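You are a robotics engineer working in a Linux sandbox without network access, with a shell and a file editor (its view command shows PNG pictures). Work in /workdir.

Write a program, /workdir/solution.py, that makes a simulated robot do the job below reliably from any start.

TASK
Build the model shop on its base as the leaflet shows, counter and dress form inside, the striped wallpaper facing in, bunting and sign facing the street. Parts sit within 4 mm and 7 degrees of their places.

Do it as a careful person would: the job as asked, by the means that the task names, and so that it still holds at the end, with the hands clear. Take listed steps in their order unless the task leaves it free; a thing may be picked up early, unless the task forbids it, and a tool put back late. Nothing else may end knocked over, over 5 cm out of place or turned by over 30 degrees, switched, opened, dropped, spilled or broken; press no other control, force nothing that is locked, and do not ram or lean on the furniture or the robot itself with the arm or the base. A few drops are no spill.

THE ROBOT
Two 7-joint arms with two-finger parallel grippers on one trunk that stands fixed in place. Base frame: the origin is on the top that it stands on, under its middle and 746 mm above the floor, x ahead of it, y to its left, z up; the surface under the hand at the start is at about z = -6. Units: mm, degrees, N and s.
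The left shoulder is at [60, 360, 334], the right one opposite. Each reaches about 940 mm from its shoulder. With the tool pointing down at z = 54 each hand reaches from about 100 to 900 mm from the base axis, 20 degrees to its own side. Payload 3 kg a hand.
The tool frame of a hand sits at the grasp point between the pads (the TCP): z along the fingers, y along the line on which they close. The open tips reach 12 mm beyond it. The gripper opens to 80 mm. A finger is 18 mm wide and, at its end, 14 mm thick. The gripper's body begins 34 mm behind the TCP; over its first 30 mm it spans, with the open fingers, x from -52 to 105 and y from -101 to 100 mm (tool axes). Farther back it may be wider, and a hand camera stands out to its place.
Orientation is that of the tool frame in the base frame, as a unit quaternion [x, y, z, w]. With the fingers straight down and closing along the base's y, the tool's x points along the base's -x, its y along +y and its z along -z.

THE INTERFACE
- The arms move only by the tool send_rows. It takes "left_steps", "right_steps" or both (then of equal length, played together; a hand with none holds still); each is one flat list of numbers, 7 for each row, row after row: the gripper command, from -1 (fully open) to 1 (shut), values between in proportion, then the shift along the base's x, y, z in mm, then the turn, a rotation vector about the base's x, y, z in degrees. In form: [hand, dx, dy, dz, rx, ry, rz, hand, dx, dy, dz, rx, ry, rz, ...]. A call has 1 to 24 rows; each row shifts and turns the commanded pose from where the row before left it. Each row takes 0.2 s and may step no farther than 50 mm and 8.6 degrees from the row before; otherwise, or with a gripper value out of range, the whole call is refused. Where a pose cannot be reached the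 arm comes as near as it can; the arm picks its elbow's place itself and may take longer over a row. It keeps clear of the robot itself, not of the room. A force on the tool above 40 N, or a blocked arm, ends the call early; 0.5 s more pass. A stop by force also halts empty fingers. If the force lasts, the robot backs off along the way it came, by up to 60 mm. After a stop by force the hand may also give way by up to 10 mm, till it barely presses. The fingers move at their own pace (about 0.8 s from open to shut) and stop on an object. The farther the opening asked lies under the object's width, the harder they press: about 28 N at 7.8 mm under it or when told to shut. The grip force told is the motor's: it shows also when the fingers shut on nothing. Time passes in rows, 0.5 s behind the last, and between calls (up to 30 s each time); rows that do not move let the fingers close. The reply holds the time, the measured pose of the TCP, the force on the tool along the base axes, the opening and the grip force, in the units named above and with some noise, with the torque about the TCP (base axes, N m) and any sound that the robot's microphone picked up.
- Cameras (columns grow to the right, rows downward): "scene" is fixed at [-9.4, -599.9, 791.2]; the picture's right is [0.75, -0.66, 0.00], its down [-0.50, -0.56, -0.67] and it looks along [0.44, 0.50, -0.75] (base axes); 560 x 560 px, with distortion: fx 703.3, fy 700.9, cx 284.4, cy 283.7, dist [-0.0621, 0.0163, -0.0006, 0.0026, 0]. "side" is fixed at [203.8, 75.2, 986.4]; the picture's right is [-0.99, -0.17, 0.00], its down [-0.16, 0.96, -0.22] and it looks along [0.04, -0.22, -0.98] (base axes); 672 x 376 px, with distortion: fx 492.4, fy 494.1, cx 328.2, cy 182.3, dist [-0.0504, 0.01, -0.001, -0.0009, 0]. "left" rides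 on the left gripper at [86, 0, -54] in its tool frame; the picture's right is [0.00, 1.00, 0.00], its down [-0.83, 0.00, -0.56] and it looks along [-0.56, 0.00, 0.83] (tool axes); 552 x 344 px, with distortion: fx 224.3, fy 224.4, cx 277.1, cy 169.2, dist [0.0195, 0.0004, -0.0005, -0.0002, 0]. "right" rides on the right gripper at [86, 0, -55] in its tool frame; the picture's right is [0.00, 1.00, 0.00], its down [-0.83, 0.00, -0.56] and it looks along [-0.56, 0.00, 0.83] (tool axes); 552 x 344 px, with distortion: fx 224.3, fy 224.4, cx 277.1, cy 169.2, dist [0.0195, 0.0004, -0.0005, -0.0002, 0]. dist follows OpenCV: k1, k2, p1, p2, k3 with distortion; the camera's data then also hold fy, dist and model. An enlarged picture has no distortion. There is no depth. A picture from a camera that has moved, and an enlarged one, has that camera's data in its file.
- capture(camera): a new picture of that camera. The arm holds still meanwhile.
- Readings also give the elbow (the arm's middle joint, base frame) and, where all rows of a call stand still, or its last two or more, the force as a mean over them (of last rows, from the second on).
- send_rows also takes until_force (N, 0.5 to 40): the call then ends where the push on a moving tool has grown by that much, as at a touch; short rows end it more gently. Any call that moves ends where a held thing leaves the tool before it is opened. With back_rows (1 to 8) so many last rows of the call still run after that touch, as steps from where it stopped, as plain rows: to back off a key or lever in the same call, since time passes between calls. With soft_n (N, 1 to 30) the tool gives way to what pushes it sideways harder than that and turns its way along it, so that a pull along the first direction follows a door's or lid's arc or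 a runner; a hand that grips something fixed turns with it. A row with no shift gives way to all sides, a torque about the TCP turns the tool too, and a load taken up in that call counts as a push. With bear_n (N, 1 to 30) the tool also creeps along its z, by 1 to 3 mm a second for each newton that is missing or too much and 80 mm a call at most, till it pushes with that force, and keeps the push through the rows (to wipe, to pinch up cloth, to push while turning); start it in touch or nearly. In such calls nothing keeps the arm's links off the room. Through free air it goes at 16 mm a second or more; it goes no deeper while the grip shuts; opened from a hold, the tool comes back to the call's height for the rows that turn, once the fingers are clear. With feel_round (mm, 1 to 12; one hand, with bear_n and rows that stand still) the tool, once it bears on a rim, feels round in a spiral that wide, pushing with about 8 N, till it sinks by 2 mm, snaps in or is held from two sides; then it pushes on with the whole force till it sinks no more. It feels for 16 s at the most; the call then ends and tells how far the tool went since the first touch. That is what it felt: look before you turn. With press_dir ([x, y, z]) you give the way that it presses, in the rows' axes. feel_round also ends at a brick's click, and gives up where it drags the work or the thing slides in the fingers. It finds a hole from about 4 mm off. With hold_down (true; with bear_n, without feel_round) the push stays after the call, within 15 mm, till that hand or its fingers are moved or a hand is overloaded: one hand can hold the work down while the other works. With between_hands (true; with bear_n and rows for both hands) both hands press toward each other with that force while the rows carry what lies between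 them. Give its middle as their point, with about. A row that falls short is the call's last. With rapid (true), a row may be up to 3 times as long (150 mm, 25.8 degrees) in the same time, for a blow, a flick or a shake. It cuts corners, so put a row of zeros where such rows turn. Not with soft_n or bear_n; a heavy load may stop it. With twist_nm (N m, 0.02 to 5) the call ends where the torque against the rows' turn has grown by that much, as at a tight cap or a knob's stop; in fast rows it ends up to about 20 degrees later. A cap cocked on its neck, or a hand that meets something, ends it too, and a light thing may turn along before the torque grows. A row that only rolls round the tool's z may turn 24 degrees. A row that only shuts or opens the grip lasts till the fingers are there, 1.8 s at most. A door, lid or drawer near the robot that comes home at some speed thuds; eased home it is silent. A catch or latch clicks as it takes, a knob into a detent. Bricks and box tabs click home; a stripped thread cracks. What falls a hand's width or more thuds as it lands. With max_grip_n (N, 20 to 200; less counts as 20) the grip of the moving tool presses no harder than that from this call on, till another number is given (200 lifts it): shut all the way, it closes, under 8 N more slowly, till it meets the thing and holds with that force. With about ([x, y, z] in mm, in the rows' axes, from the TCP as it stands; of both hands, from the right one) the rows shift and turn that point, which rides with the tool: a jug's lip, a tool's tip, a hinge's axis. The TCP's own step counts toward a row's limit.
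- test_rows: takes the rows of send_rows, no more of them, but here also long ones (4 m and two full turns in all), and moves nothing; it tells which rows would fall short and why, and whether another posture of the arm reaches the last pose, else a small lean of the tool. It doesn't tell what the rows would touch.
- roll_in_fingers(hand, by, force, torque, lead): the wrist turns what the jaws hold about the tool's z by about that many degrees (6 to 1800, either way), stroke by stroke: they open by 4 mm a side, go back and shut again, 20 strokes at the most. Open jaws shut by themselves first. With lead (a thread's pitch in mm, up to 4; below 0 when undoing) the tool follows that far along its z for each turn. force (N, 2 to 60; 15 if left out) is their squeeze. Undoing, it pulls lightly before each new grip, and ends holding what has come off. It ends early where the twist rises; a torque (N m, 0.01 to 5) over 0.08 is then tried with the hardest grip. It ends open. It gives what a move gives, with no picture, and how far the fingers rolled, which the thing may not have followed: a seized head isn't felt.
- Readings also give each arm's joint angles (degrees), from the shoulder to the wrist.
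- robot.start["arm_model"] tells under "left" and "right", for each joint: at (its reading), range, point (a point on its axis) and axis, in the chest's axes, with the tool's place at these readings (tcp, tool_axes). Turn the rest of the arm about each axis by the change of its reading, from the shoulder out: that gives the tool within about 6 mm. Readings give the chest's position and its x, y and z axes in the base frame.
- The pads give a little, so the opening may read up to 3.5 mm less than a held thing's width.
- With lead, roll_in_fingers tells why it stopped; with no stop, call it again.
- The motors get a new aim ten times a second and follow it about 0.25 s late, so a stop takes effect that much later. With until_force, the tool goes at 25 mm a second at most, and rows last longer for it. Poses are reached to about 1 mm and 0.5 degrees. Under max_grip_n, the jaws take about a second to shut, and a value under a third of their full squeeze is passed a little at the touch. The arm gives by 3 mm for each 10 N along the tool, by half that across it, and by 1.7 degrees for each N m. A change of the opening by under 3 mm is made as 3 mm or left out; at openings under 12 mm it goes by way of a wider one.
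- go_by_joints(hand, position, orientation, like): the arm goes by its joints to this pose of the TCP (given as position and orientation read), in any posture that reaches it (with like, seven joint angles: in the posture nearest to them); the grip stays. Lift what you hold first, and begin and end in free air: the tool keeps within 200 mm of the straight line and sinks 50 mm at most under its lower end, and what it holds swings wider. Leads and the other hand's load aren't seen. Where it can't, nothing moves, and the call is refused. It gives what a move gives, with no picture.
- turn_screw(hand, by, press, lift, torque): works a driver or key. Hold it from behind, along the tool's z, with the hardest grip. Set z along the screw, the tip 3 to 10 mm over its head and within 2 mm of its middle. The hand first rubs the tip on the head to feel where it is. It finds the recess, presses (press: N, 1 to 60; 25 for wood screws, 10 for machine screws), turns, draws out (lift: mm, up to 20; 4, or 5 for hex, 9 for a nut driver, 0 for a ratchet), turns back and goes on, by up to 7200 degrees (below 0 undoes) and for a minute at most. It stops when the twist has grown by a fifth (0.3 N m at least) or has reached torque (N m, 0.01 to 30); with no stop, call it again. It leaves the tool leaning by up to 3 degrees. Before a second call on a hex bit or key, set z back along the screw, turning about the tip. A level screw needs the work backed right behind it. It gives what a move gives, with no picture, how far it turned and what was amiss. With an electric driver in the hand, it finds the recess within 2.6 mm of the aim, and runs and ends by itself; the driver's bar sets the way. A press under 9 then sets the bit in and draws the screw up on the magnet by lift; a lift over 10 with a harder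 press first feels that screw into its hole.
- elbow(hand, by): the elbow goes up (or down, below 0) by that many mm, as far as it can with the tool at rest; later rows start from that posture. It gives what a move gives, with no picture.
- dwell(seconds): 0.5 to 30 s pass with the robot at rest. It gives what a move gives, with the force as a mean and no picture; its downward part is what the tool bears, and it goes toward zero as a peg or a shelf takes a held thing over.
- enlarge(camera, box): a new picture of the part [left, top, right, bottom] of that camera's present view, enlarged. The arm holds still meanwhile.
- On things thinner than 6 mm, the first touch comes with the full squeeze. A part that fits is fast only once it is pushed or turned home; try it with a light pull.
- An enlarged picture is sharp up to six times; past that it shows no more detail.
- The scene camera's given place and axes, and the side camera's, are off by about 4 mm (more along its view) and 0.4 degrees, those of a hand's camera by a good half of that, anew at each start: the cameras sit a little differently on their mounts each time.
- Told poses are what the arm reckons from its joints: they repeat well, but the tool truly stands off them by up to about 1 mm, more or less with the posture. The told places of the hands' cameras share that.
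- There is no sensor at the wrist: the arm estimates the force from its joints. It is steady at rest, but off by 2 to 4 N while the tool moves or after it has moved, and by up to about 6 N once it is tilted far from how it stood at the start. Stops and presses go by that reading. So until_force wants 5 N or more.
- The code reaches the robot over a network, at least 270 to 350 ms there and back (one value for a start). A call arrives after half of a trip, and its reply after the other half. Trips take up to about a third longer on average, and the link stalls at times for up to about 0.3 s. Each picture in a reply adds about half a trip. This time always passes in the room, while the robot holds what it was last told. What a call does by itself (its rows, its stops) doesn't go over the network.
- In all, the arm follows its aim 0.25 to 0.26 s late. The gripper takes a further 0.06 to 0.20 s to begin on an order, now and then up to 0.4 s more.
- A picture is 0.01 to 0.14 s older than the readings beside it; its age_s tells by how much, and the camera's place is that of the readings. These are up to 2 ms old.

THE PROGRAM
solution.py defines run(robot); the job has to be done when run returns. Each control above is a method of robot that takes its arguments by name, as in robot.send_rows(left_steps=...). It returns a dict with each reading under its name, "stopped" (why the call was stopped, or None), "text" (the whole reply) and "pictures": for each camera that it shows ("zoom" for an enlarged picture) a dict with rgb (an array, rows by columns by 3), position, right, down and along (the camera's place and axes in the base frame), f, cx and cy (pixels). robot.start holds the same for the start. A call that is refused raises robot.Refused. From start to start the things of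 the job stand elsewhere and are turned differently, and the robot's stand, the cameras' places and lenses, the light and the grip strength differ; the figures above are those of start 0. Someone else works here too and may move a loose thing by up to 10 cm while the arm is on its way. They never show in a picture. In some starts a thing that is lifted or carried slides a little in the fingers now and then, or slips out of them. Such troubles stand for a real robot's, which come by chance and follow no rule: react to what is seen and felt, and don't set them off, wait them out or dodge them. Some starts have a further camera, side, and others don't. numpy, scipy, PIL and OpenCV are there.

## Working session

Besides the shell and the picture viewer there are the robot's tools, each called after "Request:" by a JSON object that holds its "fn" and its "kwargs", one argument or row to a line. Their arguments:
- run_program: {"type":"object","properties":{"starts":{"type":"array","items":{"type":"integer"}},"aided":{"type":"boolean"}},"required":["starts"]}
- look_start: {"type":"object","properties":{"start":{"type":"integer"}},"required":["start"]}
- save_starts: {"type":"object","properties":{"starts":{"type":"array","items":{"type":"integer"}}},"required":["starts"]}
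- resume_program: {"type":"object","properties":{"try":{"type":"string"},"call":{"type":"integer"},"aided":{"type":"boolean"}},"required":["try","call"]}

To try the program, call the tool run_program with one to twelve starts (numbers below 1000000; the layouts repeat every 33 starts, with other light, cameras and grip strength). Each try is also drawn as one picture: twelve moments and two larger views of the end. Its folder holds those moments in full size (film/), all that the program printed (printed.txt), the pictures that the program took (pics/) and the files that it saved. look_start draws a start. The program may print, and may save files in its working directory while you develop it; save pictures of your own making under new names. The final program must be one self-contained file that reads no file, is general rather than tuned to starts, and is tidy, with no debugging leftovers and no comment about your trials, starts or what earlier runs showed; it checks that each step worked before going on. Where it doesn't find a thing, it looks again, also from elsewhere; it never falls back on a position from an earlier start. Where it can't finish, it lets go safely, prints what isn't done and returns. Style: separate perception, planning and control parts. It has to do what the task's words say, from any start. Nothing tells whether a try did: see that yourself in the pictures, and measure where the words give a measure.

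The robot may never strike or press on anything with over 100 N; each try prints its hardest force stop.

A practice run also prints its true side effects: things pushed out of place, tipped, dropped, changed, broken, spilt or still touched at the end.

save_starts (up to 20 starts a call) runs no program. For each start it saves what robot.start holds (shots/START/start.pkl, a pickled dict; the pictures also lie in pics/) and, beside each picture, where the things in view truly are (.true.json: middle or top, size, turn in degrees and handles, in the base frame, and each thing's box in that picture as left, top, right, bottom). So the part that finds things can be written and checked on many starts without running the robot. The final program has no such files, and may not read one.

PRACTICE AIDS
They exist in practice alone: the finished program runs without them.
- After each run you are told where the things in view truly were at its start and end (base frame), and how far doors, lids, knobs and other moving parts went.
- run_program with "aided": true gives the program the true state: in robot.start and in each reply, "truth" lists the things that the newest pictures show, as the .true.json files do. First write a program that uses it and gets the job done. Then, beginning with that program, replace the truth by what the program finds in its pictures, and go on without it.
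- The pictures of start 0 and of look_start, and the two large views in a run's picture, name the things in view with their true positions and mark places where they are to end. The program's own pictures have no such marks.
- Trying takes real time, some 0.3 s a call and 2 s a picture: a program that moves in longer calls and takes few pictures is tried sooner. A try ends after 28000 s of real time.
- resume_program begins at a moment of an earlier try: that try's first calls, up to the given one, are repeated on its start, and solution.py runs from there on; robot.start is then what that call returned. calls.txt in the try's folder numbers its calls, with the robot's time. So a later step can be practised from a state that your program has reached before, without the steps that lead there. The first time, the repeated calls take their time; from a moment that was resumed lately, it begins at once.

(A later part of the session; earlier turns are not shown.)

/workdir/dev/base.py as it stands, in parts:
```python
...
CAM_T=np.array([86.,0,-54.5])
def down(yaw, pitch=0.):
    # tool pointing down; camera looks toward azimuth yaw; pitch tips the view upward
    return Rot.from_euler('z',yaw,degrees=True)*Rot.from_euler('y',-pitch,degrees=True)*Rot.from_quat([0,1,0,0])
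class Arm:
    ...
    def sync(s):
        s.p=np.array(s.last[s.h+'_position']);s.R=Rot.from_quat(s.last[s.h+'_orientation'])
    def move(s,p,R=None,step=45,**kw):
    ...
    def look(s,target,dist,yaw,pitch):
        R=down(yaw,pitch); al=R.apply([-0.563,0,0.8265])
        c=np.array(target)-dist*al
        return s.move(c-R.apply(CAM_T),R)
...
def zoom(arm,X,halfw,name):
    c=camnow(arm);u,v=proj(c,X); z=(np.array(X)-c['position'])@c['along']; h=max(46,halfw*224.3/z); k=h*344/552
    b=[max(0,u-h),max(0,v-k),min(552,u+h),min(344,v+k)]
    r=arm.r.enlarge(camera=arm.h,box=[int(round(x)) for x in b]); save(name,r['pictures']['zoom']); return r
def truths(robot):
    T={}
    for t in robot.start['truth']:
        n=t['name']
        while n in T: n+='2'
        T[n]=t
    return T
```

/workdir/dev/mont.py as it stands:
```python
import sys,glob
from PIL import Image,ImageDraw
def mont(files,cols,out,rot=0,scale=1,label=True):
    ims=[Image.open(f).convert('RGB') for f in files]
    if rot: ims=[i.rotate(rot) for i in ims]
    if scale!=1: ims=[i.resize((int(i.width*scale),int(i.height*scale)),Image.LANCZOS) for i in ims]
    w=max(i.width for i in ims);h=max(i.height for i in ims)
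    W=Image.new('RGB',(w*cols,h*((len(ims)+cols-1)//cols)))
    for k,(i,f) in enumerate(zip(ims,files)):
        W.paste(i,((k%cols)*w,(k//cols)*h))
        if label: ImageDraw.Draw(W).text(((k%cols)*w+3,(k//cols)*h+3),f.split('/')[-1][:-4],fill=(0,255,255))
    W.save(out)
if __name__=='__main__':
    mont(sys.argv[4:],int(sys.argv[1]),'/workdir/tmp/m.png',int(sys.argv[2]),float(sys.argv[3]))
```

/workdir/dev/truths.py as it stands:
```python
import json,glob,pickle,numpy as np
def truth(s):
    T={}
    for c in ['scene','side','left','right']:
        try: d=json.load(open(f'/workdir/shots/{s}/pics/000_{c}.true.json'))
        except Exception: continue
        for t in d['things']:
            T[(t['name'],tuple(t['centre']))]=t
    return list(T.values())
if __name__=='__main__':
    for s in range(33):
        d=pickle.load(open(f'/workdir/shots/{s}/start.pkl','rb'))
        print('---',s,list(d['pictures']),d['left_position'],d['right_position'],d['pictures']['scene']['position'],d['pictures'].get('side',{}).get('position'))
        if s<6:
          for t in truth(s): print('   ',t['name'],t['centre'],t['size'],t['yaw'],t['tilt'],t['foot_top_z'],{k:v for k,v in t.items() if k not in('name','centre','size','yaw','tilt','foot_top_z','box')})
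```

View /workdir/tmp/m.png

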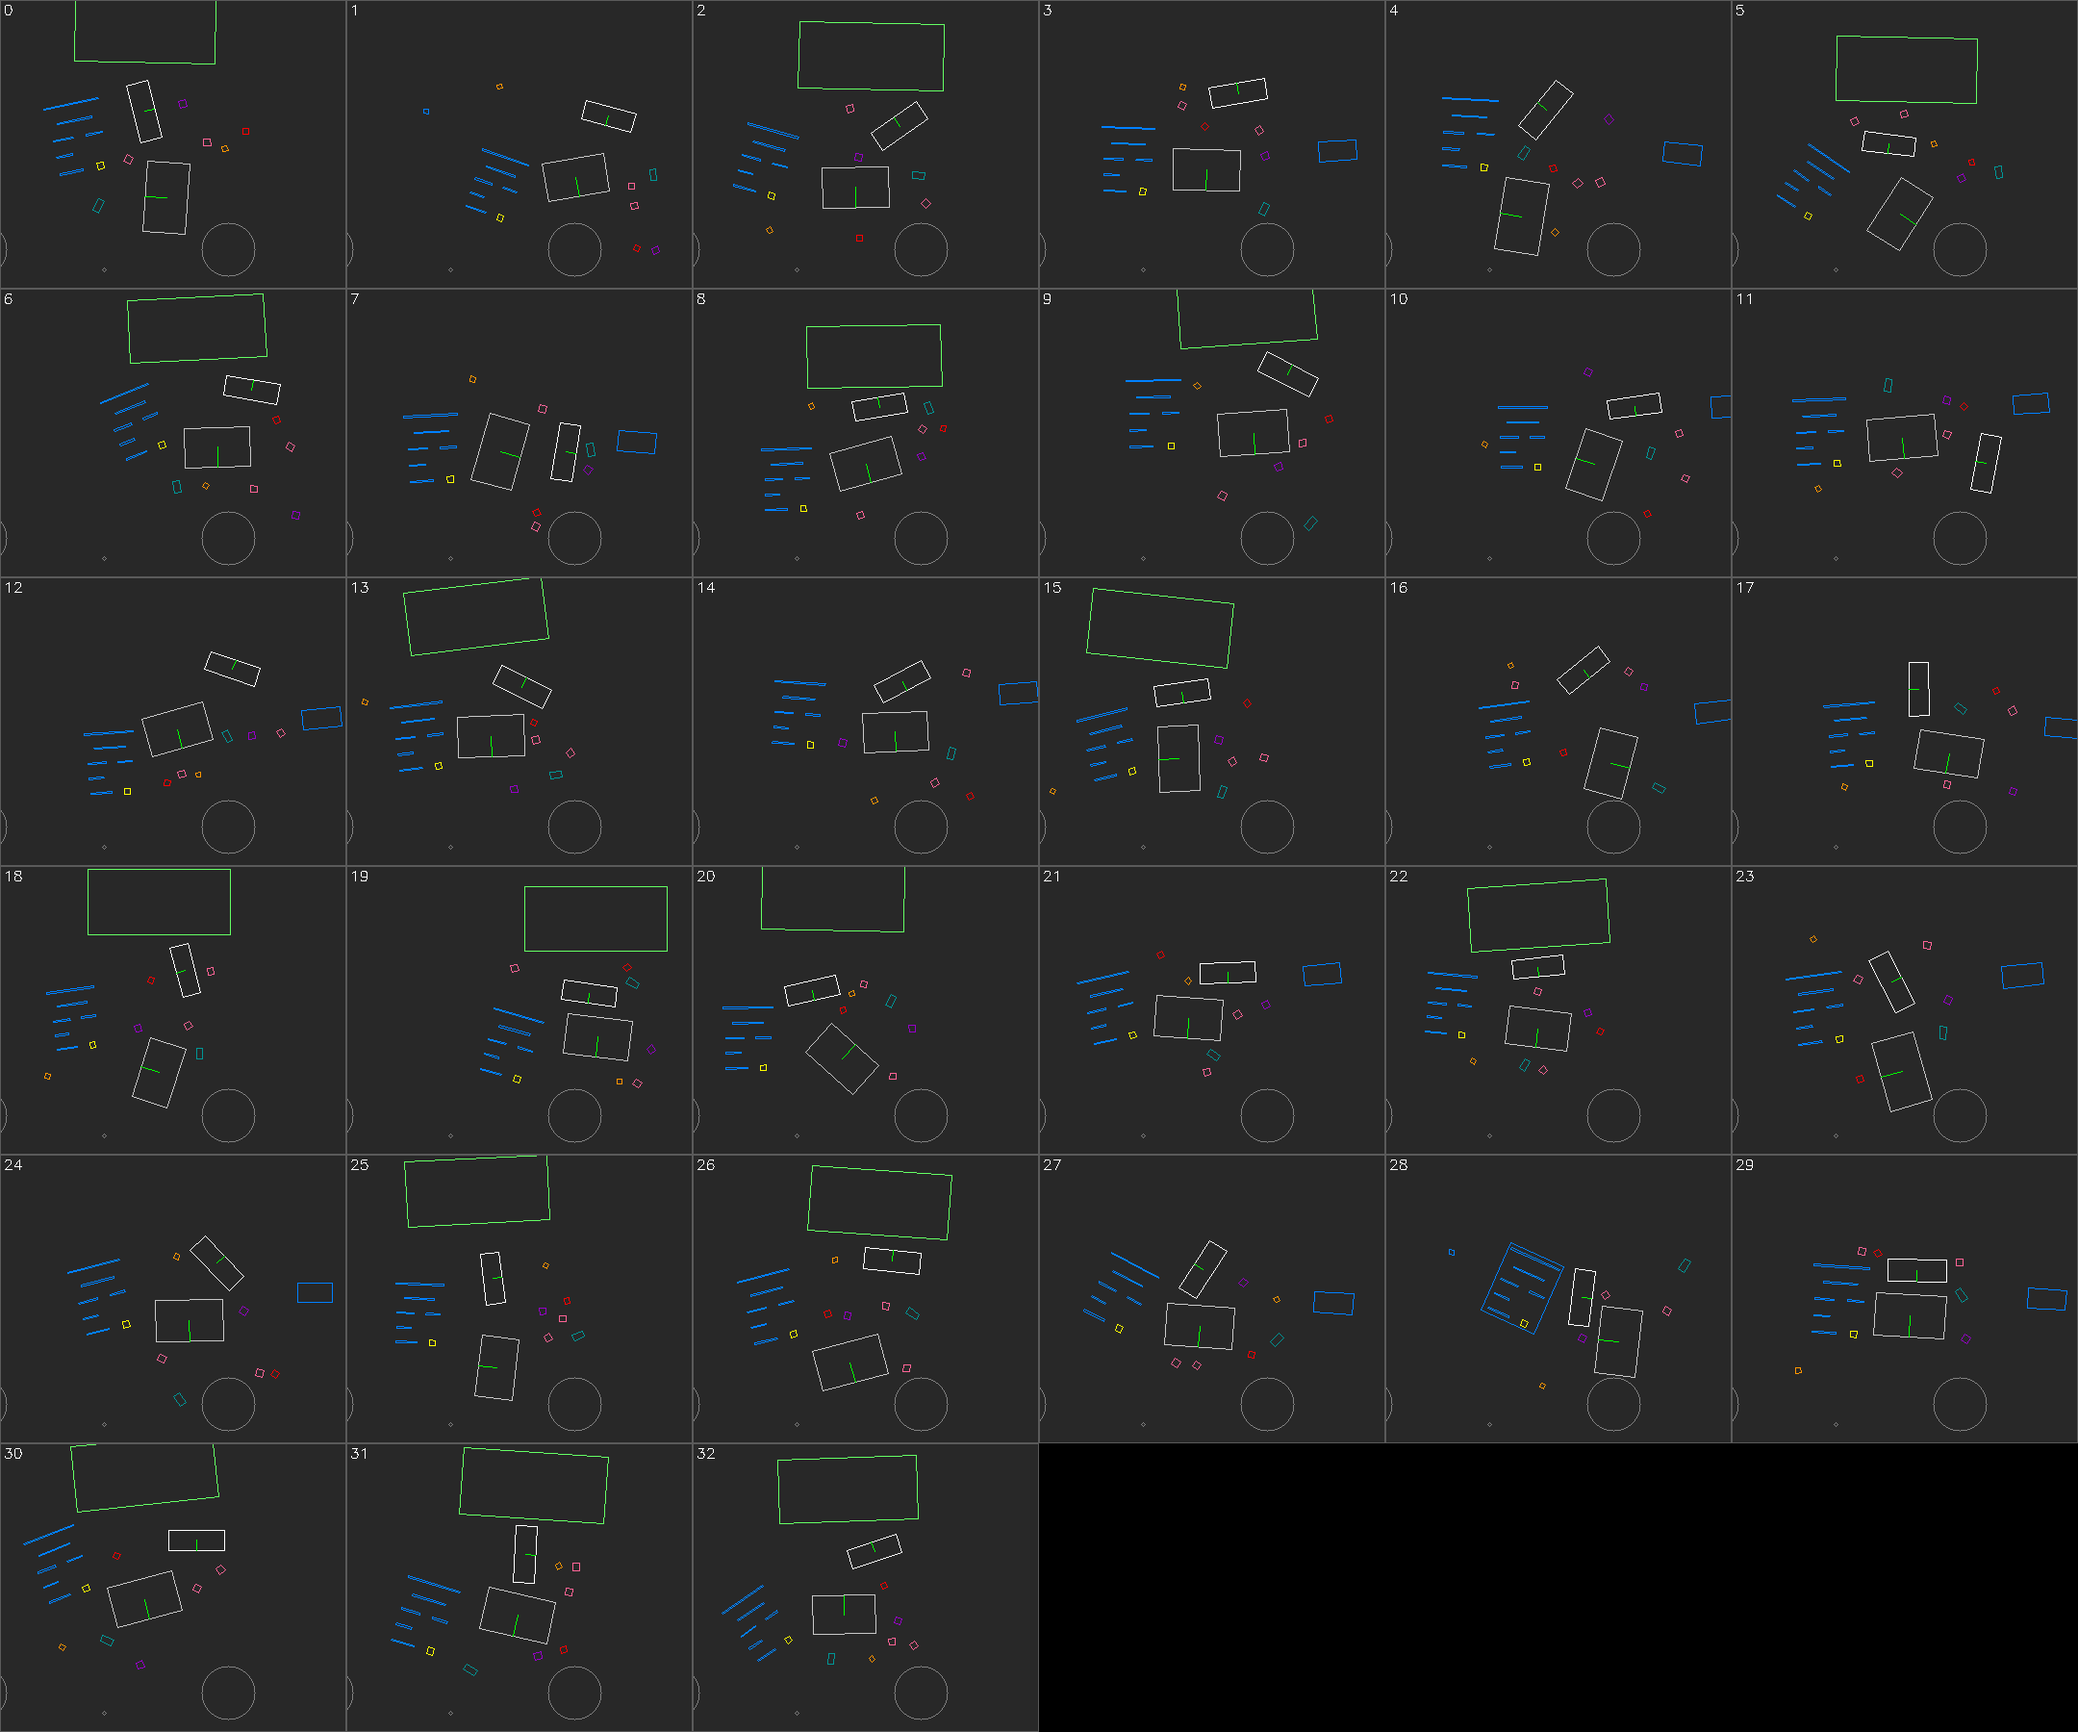

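```bash
cd /workdir; ls . dev runs; cat runs/004_start0/printed.txt | tail -5; python3 - <<'E'
import sys; sys.path.insert(0,'dev')
from truths import truth
names={}
for s in range(33):
    T=truth(s)
    for t in T: names.setdefault(t['name'],[]).append((s,t))
for n,l in names.items(): print(n,len(l),set(t['tilt'] for s,t in l), l[0][1]['size'])
print([t for s,t in names.get('parts rack',[])])
for n in names:
    if 'rack' in n or 'tray' in n or 'stand' in n and 'dress' not in n: print(names[n])
print(sorted((t['size'][0],s) for s,t in names['shop base']))
print([(s,t['foot_top_z'][0]) for s,t in names['shop base']])
print([(s,t['centre'],t['size'],t['yaw']) for s,t in names['shop leaflet']])
E
```

```text
.:
dev
pics
runs
shots
solution.py
start0
tmp

dev:
base.py
mont.py
plotlay.py
truths.py

runs:
003_start0
004_start0
           ~~~~~~~~~~~~^^
Refused: 717 is not a number from 0 to 552
shop base 33 {0} [203.0, 124.0, 15.0]
shop counter 33 {0} [36.0, 19.0, 34.0]
dress form stand 33 {0} [15.0, 15.0, 47.0]
dress form 33 {0} [20.0, 20.0, 35.0]
long shop wall 33 {0} [160.0, 4.0, 84.0]
short shop wall 66 {0} [47.0, 4.0, 84.0]
gate panel 33 {0} [58.0, 4.0, 84.0]
window panel 33 {0} [101.0, 4.0, 84.0]
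shop roof 33 {0} [169.0, 62.0, 19.0]
shop sign 33 {0} [68.0, 4.0, 35.0]
chimney 32 {0} [17.0, 17.0, 35.0]
rose pot 66 {0} [20.0, 20.0, 33.0]
street lamp 33 {0} [18.0, 18.0, 91.0]
shop leaflet 17 {0} [405.0, 185.0, 256.0]
pearl stud 2 {0} [13.0, 13.0, 18.0]
book cover 3 {0} [110.0, 58.0, 8.0]
book page 11 {0} [109.0, 58.0, 7.0]
wall rack 1 {0} [168.0, 214.0, 14.0]
[]
[(28, {'name': 'wall rack', 'centre': [394.0, -96.0, 1.0], 'size': [168.0, 214.0, 14.0], 'yaw': -114.0, 'tilt': 0, 'foot_top_z': [-6.0, 8.0], 'box': [493, 68, 563, 165]})]
[(176.0, 18), (177.0, 25), (179.0, 1), (179.0, 22), (181.0, 5), (181.0, 10), (181.0, 32), (182.0, 12), (182.0, 16), (183.0, 8), (184.0, 20), (186.0, 14), (186.0, 17), (187.0, 19), (188.0, 6), (189.0, 15), (192.0, 2), (192.0, 13), (192.0, 21), (193.0, 3), (193.0, 28), (193.0, 30), (195.0, 26), (195.0, 27), (196.0, 11), (196.0, 24), (197.0, 7), (198.0, 31), (200.0, 9), (203.0, 0), (203.0, 23), (203.0, 29), (206.0, 4)]
[(0, -6.0), (1, -3.0), (2, -10.0), (3, -5.0), (4, -8.0), (5, -5.0), (6, -5.0), (7, -9.0), (8, -4.0), (9, -9.0), (10, -6.0), (11, -6.0), (12, -7.0), (13, -4.0), (14, -10.0), (15, -1.0), (16, -5.0), (17, -4.0), (18, -2.0), (19, -3.0), (20, -9.0), (21, -1.0), (22, -4.0), (23, -6.0), (24, -1.0), (25, -1.0), (26, -4.0), (27, -1.0), (28, -6.0), (29, -2.0), (30, -6.0), (31, -2.0), (32, -3.0)]
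[(0, [692.0, -119.0, 122.0], [405.0, 185.0, 256.0], -91.0), (2, [618.0, -216.0, 122.0], [418.0, 192.0, 264.0], -91.0), (5, [579.0, -205.0, 123.0], [406.0, 186.0, 256.0], -91.0), (6, [665.0, -269.0, 119.0], [394.0, 180.0, 249.0], -87.0), (8, [584.0, -224.0, 118.0], [388.0, 178.0, 245.0], -89.0), (9, [711.0, -301.0, 115.0], [394.0, 181.0, 249.0], -86.0), (13, [669.0, -75.0, 122.0], [399.0, 183.0, 252.0], -83.0), (15, [633.0, -49.0, 128.0], [408.0, 187.0, 258.0], -96.0), (18, [677.0, -159.0, 128.0], [412.0, 189.0, 260.0], -90.0), (19, [627.0, -420.0, 127.0], [411.0, 188.0, 260.0], -90.0), (20, [688.0, -105.0, 121.0], [411.0, 188.0, 259.0], -91.0), (22, [637.0, -143.0, 123.0], [401.0, 184.0, 253.0], -86.0), (25, [675.0, -78.0, 129.0], [410.0, 188.0, 259.0], -87.0), (26, [641.0, -240.0, 123.0], [405.0, 186.0, 256.0], -94.0), (30, [697.0, -118.0, 124.0], [411.0, 189.0, 260.0], -84.0), (31, [658.0, -241.0, 130.0], [418.0, 192.0, 264.0], -94.0), (32, [647.0, -148.0, 124.0], [400.0, 183.0, 253.0], -88.0)]
```

```bash
cd /workdir; cat dev/base.py > solution.py; cat >> solution.py <<'E'
import time
def show(r):
    print({k:v for k,v in r.items() if k not in('text','pictures','truth') and not k.startswith('chest')}); print('TEXT',[l for l in r['text'].split('\n') if not l.startswith(('left_','right_','chest'))])
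def run(robot):
    t0=time.time()
    L=Arm(robot,'left');R=Arm(robot,'right')
    T=truths(robot)
    def C(n): return np.array(T[n]['centre'])
    R.move([420,-330,250],down(0))
    r=robot.test_rows(right_steps=[-1,-200,0,-200,0,0,0,-1,-60,0,0,0,0,0,-1,0,0,0,0,0,170]); show(r)
    r=robot.test_rows(right_steps=[-1,-20,0,-20,0,0,0]); show(r)
    # rack from the left arm
    for k,(yaw,pitch,dist) in enumerate([(-40,5,330),(-78,15,330),(-130,5,330)]):
        L.look([380,80,40],dist,yaw,pitch); zoom(L,[380,80,40],170,f'rack{k}')
        for n in ['short shop wall','short shop wall2','gate panel','window panel','long shop wall','shop sign','street lamp']:
            if k!=1 or n=='street lamp': zoom(L,C(n),70 if 'long' not in n else 110,n.replace(' ','_')+str(k))
    L.look(C('shop counter'),220,-90,0); zoom(L,C('shop counter'),45,'counter')
    print('real',time.time()-t0)
    r=robot.go_by_joints(hand='left',position=[450,100,300],orientation=list(down(-90,50).as_quat())); show(r); L.last=r; L.sync()
    for k,yaw in enumerate([0,90,-90]):
        R.move([450,-250,250],down(yaw))
        L.look([450,-250,290],330,-90,55); zoom(L,[450,-250,290],140,f'grip{k}')
    print('real',time.time()-t0)
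E
```

```text
(no output)
```

Request:
{"fn": "run_program", "kwargs": {
  "starts": [0],
  "aided": true
}}

```text
start 0: the program ran to its end; ended at 44 s after 36 calls; force stops 0; side effects: none; picture: runs/005_start0/film.png
truly, at the start (base frame, mm): shop base middle [209.0, -181.0, 2.0], turned 176.0 degrees; shop counter middle [185.0, 16.0, 11.0], turned -26.0 degrees; dress form stand middle [351.0, -349.0, 17.0], turned -163.0 degrees; dress form middle [481.0, -227.0, 12.0], turned 15.0 degrees; long shop wall middle [480.0, 95.0, 42.0], turned -78.0 degrees; short shop wall middle [329.0, 113.0, 42.0], turned -78.0 degrees; short shop wall middle [395.0, 28.0, 42.0], turned -78.0 degrees; gate panel middle [377.0, 117.0, 42.0], turned -78.0 degrees; window panel middle [432.0, 85.0, 42.0], turned -78.0 degrees; shop roof middle [458.0, -117.0, 4.0], turned 14.0 degrees; shop sign middle [283.0, 93.0, 17.0], turned -78.0 degrees; chimney middle [400.0, -410.0, 12.0], turned 180.0 degrees; rose pot middle [320.0, -71.0, 10.0], turned -118.0 degrees; rose pot middle [369.0, -298.0, 10.0], turned -177.0 degrees; street lamp middle [301.0, 9.0, 45.0], turned -78.0 degrees; shop leaflet middle [692.0, -119.0, 122.0], turned -91.0 degrees
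truly, at the end (base frame, mm): shop base middle [209.0, -181.0, 2.0], turned 176.0 degrees; shop counter middle [185.0, 16.0, 11.0], turned -26.0 degrees; dress form stand middle [351.0, -349.0, 17.0], turned -163.0 degrees; dress form middle [481.0, -227.0, 12.0], turned 15.0 degrees; long shop wall middle [480.0, 95.0, 42.0], turned -78.0 degrees; short shop wall middle [329.0, 113.0, 42.0], turned -78.0 degrees; short shop wall middle [395.0, 28.0, 42.0], turned -78.0 degrees; gate panel middle [377.0, 117.0, 42.0], turned -78.0 degrees; window panel middle [432.0, 85.0, 42.0], turned -78.0 degrees; shop roof middle [458.0, -117.0, 4.0], turned 14.0 degrees; shop sign middle [283.0, 93.0, 17.0], turned -78.0 degrees; chimney middle [400.0, -410.0, 12.0], turned 180.0 degrees; rose pot middle [320.0, -71.0, 10.0], turned -118.0 degrees; rose pot middle [369.0, -298.0, 10.0], turned -177.0 degrees; street lamp middle [301.0, 9.0, 45.0], turned -78.0 degrees; shop leaflet middle [692.0, -119.0, 122.0], turned -91.0 degrees
{'stopped': None, 'right hand would fall short': "row 1, 2, 3 (row 1: the arm would meet the robot's body; short by 146.0 mm and 0.0 degrees; no clear posture reaches the last pose from here)"}
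TEXT ["right hand would fall short: row 1, 2, 3 (row 1: the arm would meet the robot's body; short by 146.0 mm and 0.0 degrees; no clear posture reaches the last pose from here)"]
{'stopped': None, 'every row is in reach': ''}
TEXT ['every row is in reach']
real 18.07282829284668
{'stopped': None, 'time': 26.9, 'left_position': [450.3, 100.4, 299.9], 'left_orientation': [0.64, 0.641, -0.299, 0.3], 'left_contact_force': [-1.0, 5.0, -1.5], 'left_wrist_torque': [-0.36, -0.04, -0.1], 'left_width': 80.0, 'left_gripper_force': 0.0, 'left_joint angles': [72.6, -23.8, -47.6, 149.8, 52.6, 35.1, -107.1], 'left_elbow': [94.9, 452.0, 645.8], 'right_position': [420.2, -330.1, 250.2], 'right_orientation': [0.0, 1.0, 0.0, -0.001], 'right_contact_force': [0.8, 0.1, 1.8], 'right_wrist_torque': [0.06, 0.0, -0.02], 'right_width': 80.0, 'right_gripper_force': 0.0, 'right_joint angles': [1.8, -26.4, 3.1, 158.5, 1.8, 48.0, 3.4], 'right_elbow': [-7.0, -357.9, 654.0]}
TEXT ['time: 26.9']
real 28.51648187637329
```

```bash
cd /workdir; d=runs/005_start0; python3 dev/mont.py 4 180 1 $d/rack?.png $d/counter.png $d/*0.png $d/*2.png $d/street_lamp1.png $d/grip1.png; python3 dev/mont.py 4 180 1 $d/rack?.png $d/counter.png $d/short*.png $d/gate*.png $d/window*.png $d/long*.png $d/shop_sign*.png $d/street*.png; cp tmp/m.png tmp/m1.png; python3 dev/mont.py 3 180 1.3 $d/grip?.png
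```

```text
(no output)
```

View /workdir/tmp/m1.png

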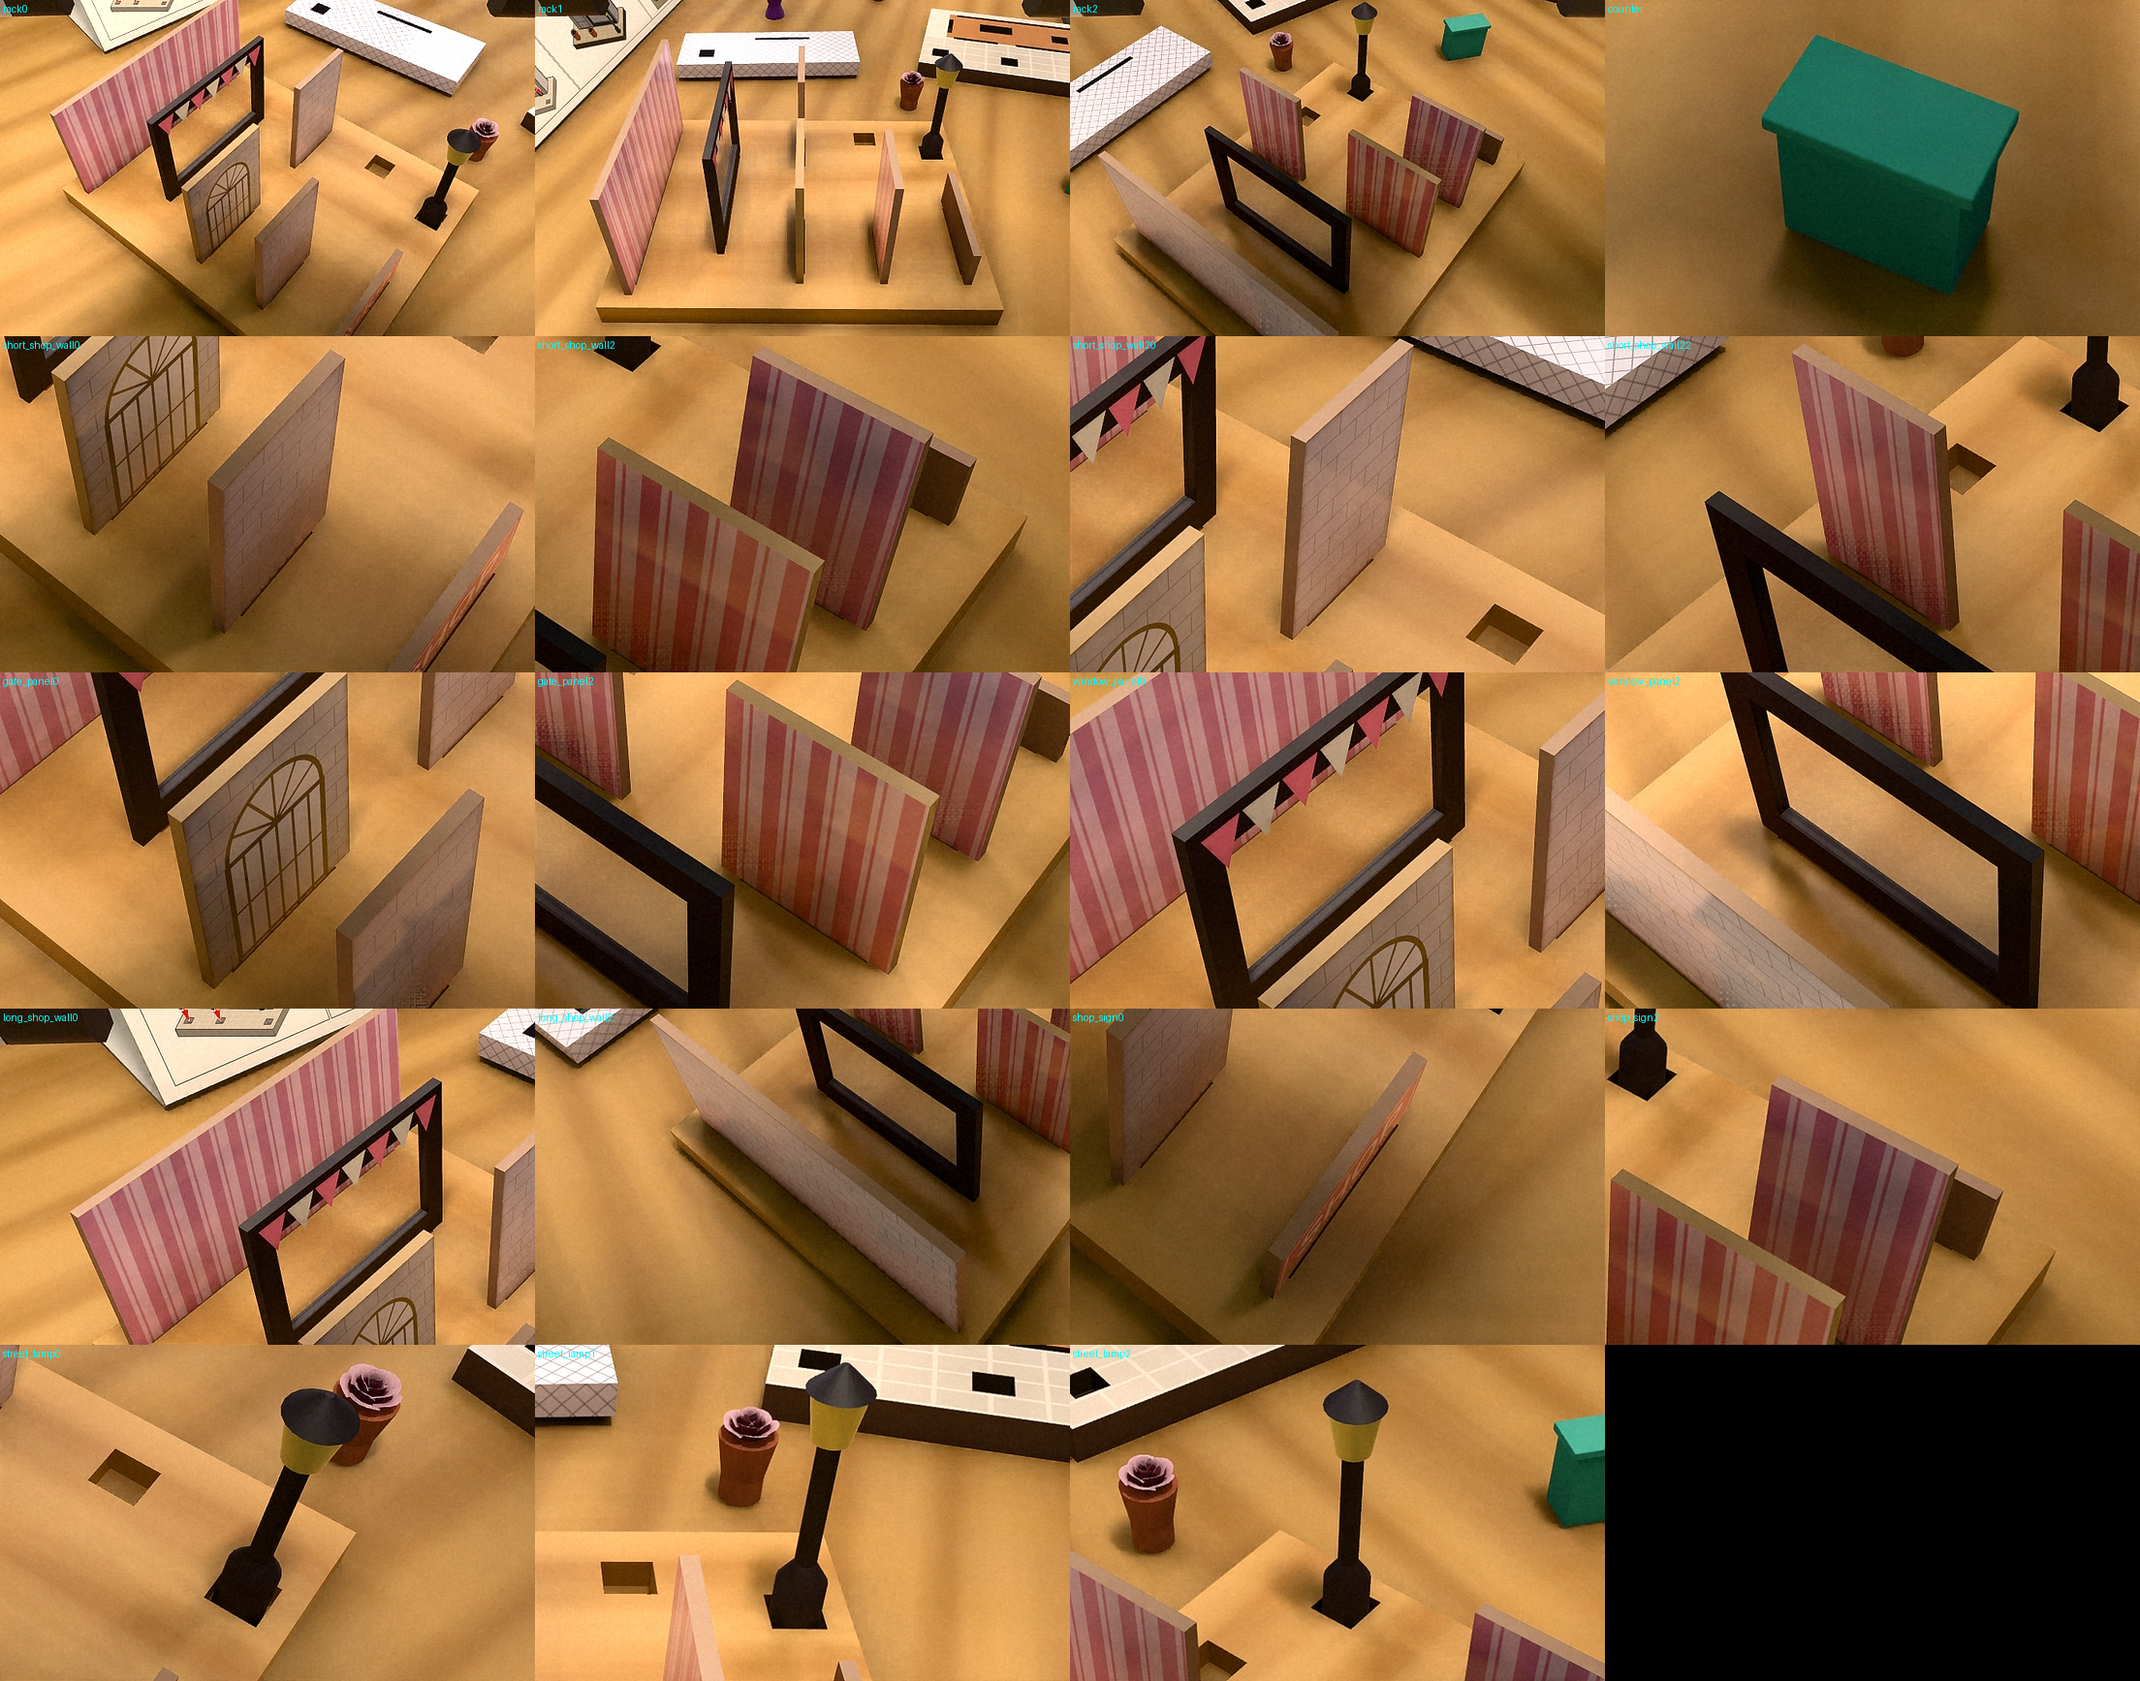

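View /workdir/tmp/m.png

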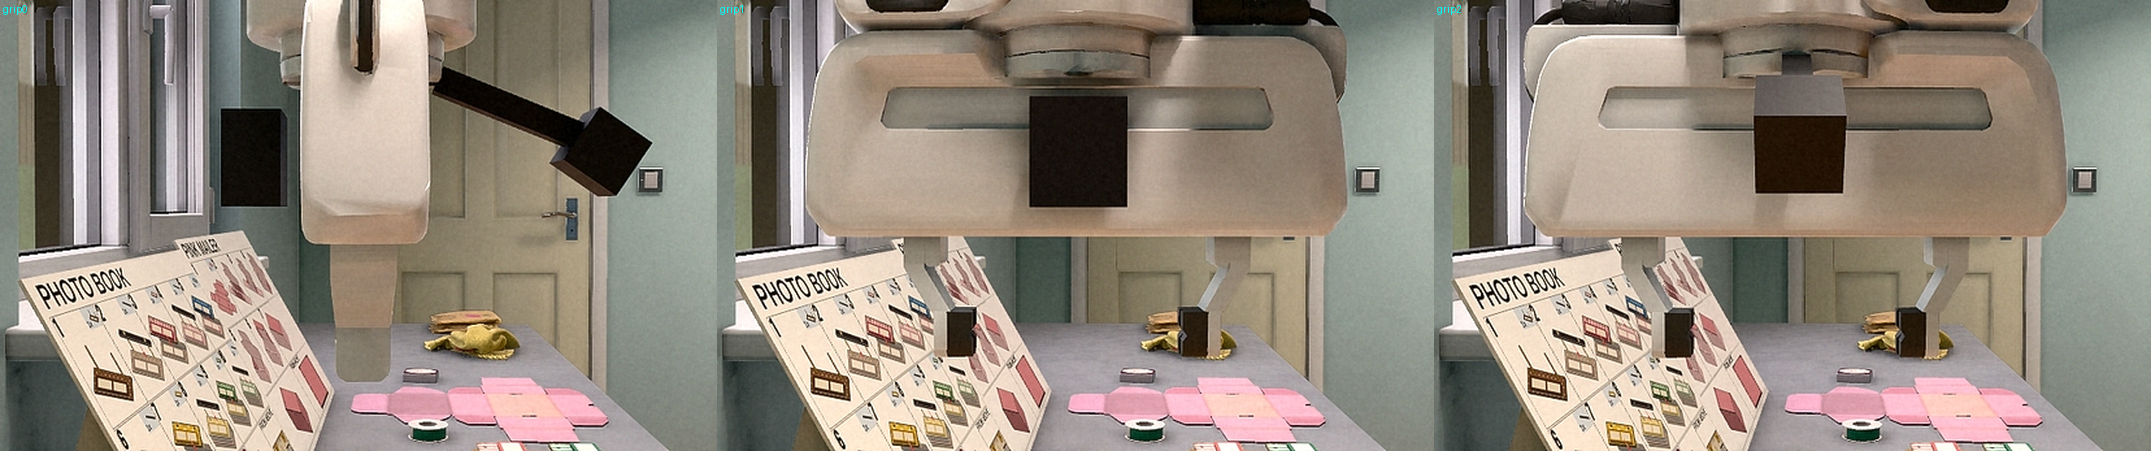

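```bash
cd /workdir; python3 - <<'E'
import sys; sys.path.insert(0,'dev')
from truths import truth
import numpy as np
S={};rel={}
sc=[]
for s in range(33):
    T=truth(s)
    g=lambda n:[t for t in T if t['name']==n]
    k=(g('shop base')[0]['size'][0]+g('shop base')[0]['size'][1]+g('long shop wall')[0]['size'][0]+g('shop roof')[0]['size'][0]+g('window panel')[0]['size'][0])/(203+124+160+169+101)
    sc.append(k)
    z0=np.mean([t['foot_top_z'][0] for t in T if t['name'] in('shop base','chimney','rose pot')])
    L=g('long shop wall')[0]; a=np.radians(L['yaw']);R=np.array([[np.cos(a),np.sin(a)],[-np.sin(a),np.cos(a)]])
    for t in T:
        S.setdefault(t['name'],[]).append(list(np.array(t['size'])/k)+list((np.array(t['foot_top_z'])-z0)/k))
        if any(w in t['name'] for w in('wall','panel','sign','lamp')):
            p=R@(np.array(t['centre'][:2])-L['centre'][:2])/k
            n=t['name']+('A' if 'short' in t['name'] and p[0]>0 else '')
            rel.setdefault(n,[]).append([*p,t['yaw']-L['yaw']])
for n,v in S.items(): print(n,np.round(np.mean(v,0),2),np.round(np.std(v,0),2))
for n,v in rel.items(): print(n,np.round(np.mean(v,0),2),np.round(np.std(v,0),2))
print(np.round(sorted(sc),3))
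E
cat dev/base.py > solution.py; cat >> solution.py <<'E'
def run(robot):
    L=Arm(robot,'left');R=Arm(robot,'right')
    T=truths(robot)
    def C(n): return np.array(T[n]['centre'])
    def go(A,X,dist,yaw,pitch):
        Rr=down(yaw,pitch); al=Rr.apply([-0.563,0,0.8265]); p=np.array(X)-dist*al-Rr.apply(CAM_T)
        try:
            A.last=robot.go_by_joints(hand=A.h,position=list(map(float,p)),orientation=list(map(float,Rr.as_quat()))); A.sync(); return True
        except robot.Refused as e: print('refused',A.h,yaw,pitch,e); return False
    for A in (L,R):
        if A is R:
            L.move(L.p+[0,0,100]);robot.go_by_joints(hand='left',position=[400,400,350],orientation=[0,1,0,0])
        else: R.move([400,-500,350])
        for k,(yaw,pitch,dist) in enumerate([(0,-10,330),(-45,-10,300),(-90,-10,280),(-90,-30,290),(-90,10,300),(-135,-10,300),(180,-10,330),(135,-10,300),(90,-10,280),(45,-10,300)]):
            if go(A,C('shop base'),dist,yaw,pitch):
                zoom(A,C('shop base'),135 if k not in(0,6) else 160,f'base_{A.h}{k}')
                if k in (2,8):
                    for j,dx in enumerate([-60,0,60]): zoom(A,C('shop base')+[dx,0,5],75,f'basez_{A.h}{k}_{j}')
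        for k,(yaw,pitch,dist) in enumerate([(0,-10,300),(-76,-10,260),(-76,15,300),(104,-10,260),(180,-10,300)]):
            if go(A,C('shop roof'),dist,yaw,pitch): zoom(A,C('shop roof'),110,f'roof_{A.h}{k}')
E
```

```text
shop base [203.11 123.94  14.9    0.    14.94] [0.32 0.24 0.31 0.   0.43]
shop counter [36.33 19.19 33.66  0.   33.64] [0.33 0.31 0.29 0.   0.36]
dress form stand [14.9  14.9  46.53  0.   46.5 ] [0.31 0.31 0.32 0.   0.44]
dress form [20.29 20.29 35.25  0.   35.39] [0.32 0.32 0.33 0.   0.45]
long shop wall [160.43   4.29  84.02   5.8   89.83] [0.3  0.19 0.26 0.48 0.43]
short shop wall [46.98  4.29 84.02  5.8  89.83] [0.31 0.19 0.26 0.48 0.43]
gate panel [57.77  4.29 84.02  5.8  89.83] [0.31 0.19 0.26 0.48 0.43]
window panel [100.58   4.29  84.02   5.77  89.83] [0.29 0.19 0.26 0.47 0.43]
shop roof [168.95  62.05  19.19   0.    19.15] [0.29 0.32 0.31 0.   0.41]
shop sign [68.44  4.29 34.77  5.8  40.63] [0.33 0.19 0.28 0.48 0.46]
chimney [17.02 17.02 34.77  0.   34.68] [0.3  0.3  0.28 0.   0.37]
rose pot [20.29 20.29 32.59  0.   32.57] [0.32 0.32 0.3  0.   0.36]
street lamp [18.11 18.11 91.44  5.32 96.76] [0.3  0.3  0.32 0.39 0.44]
shop leaflet [438.44 200.99 276.95   0.   277.02] [20.38  9.34 12.75  0.   12.86]
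pearl stud [14.2  14.2  20.19  0.   19.66] [0.55 0.55 0.24 0.   0.77]
book cover [120.38  63.47   8.75  10.94  19.7 ] [3.46 1.82 0.25 0.31 0.57]
book page [112.94  59.85   7.33  10.26  17.48] [5.6  3.02 0.64 0.64 0.77]
wall rack [176.39 224.69  14.7    0.    14.7 ] [0. 0. 0. 0. 0.]
long shop wall [0. 0. 0.] [0. 0. 0.]
short shop wall [ -48.1  -144.26    0.  ] [0.87 0.53 0.  ]
short shop wallA [ 48.12 -96.34   0.  ] [0.68 0.41 0.  ]
gate panel [-42.77 -96.32   0.  ] [0.64 0.51 0.  ]
window panel [ -0.06 -48.14   0.  ] [0.47 0.42 0.  ]
shop sign [ -37.5  -192.53    0.  ] [1.13 0.42 0.  ]
street lamp [  48.14 -192.42    0.  ] [1.1  0.48 0.  ]
wall rack [  0.38 -96.37   0.  ] [0. 0. 0.]
[0.865 0.872 0.88  0.881 0.889 0.889 0.893 0.894 0.897 0.904 0.905 0.914
 0.914 0.922 0.927 0.931 0.943 0.945 0.946 0.952 0.952 0.952 0.959 0.959
 0.966 0.966 0.971 0.974 0.985 0.999 1.    1.001 1.013]
```

Request:
{"fn": "run_program", "kwargs": {
  "starts": [4],
  "aided": true
}}

```text
start 4: the program ran to its end; ended at 115 s after 74 calls; force stops 0; side effects: none; picture: runs/006_start4/film.png
truly, at the start (base frame, mm): shop base middle [155.0, -94.0, -1.0], turned 171.0 degrees; shop counter middle [339.0, -101.0, 9.0], turned 146.0 degrees; dress form stand middle [109.0, -191.0, 15.0], turned 134.0 degrees; dress form middle [436.0, -346.0, 10.0], turned -138.0 degrees; long shop wall middle [493.0, 55.0, 40.0], turned -93.0 degrees; short shop wall middle [349.0, 110.0, 40.0], turned -93.0 degrees; short shop wall middle [393.0, 10.0, 40.0], turned -93.0 degrees; gate panel middle [397.0, 102.0, 40.0], turned -93.0 degrees; window panel middle [444.0, 57.0, 40.0], turned -93.0 degrees; shop roof middle [463.0, -164.0, 2.0], turned 141.0 degrees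; shop sign middle [300.0, 101.0, 15.0], turned -93.0 degrees; chimney middle [294.0, -185.0, 9.0], turned -78.0 degrees; rose pot middle [254.0, -321.0, 8.0], turned -68.0 degrees; rose pot middle [251.0, -255.0, 8.0], turned 41.0 degrees; street lamp middle [296.0, 15.0, 44.0], turned -93.0 degrees; book page middle [336.0, -558.0, 6.0], turned -97.0 degrees
truly, at the end (base frame, mm): shop base middle [155.0, -94.0, -1.0], turned 171.0 degrees; shop counter middle [339.0, -101.0, 9.0], turned 146.0 degrees; dress form stand middle [109.0, -191.0, 15.0], turned 134.0 degrees; dress form middle [436.0, -346.0, 10.0], turned -138.0 degrees; long shop wall middle [493.0, 55.0, 40.0], turned -93.0 degrees; short shop wall middle [349.0, 110.0, 40.0], turned -93.0 degrees; short shop wall middle [393.0, 10.0, 40.0], turned -93.0 degrees; gate panel middle [397.0, 102.0, 40.0], turned -93.0 degrees; window panel middle [444.0, 57.0, 40.0], turned -93.0 degrees; shop roof middle [463.0, -164.0, 2.0], turned 141.0 degrees; shop sign middle [300.0, 101.0, 15.0], turned -93.0 degrees; chimney middle [294.0, -185.0, 9.0], turned -78.0 degrees; rose pot middle [254.0, -321.0, 8.0], turned -68.0 degrees; rose pot middle [251.0, -255.0, 8.0], turned 41.0 degrees; street lamp middle [296.0, 15.0, 44.0], turned -93.0 degrees; shop leaflet middle [658.0, -262.0, 124.0], turned -97.0 degrees
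refused left -90 -30 it found no way there; nothing moved
```

```bash
cd /workdir; d=runs/006_start4; python3 dev/mont.py 5 180 0.8 $d/base_*.png $d/roof*.png; cp tmp/m.png tmp/m1.png; python3 dev/mont.py 3 180 1.2 $d/basez_left2* $d/basez_right8*; cat $d/calls.txt | head -20
```

```text
1 1.1 s send_rows
2 4.0 s go_by_joints
3 4.3 s enlarge
4 7.3 s go_by_joints
5 7.6 s enlarge
6 9.9 s go_by_joints
7 10.2 s enlarge
8 10.8 s enlarge
9 11.3 s enlarge
10 11.9 s enlarge
11 15.5 s go_by_joints
12 15.8 s enlarge
13 18.9 s go_by_joints
14 19.2 s enlarge
15 21.4 s go_by_joints
16 21.8 s enlarge
17 24.1 s go_by_joints
18 24.4 s enlarge
19 27.5 s go_by_joints
20 27.8 s enlargeTraceback (most recent call last):
  File "/workdir/dev/mont.py", line 14, in <module>
    mont(sys.argv[4:],int(sys.argv[1]),'/workdir/tmp/m.png',int(sys.argv[2]),float(sys.argv[3]))
    ~~~~^^^^^^^^^^^^^^^^^^^^^^^^^^^^^^^^^^^^^^^^^^^^^^^^^^^^^^^^^^^^^^^^^^^^^^^^^^^^^^^^^^^^^^^^
  File "/workdir/dev/mont.py", line 4, in mont
    ims=[Image.open(f).convert('RGB') for f in files]
         ~~~~~~~~~~^^^
    raise UnidentifiedImageError(msg)
PIL.UnidentifiedImageError: cannot identify image file 'runs/006_start4/basez_left2_0.pkl'
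```

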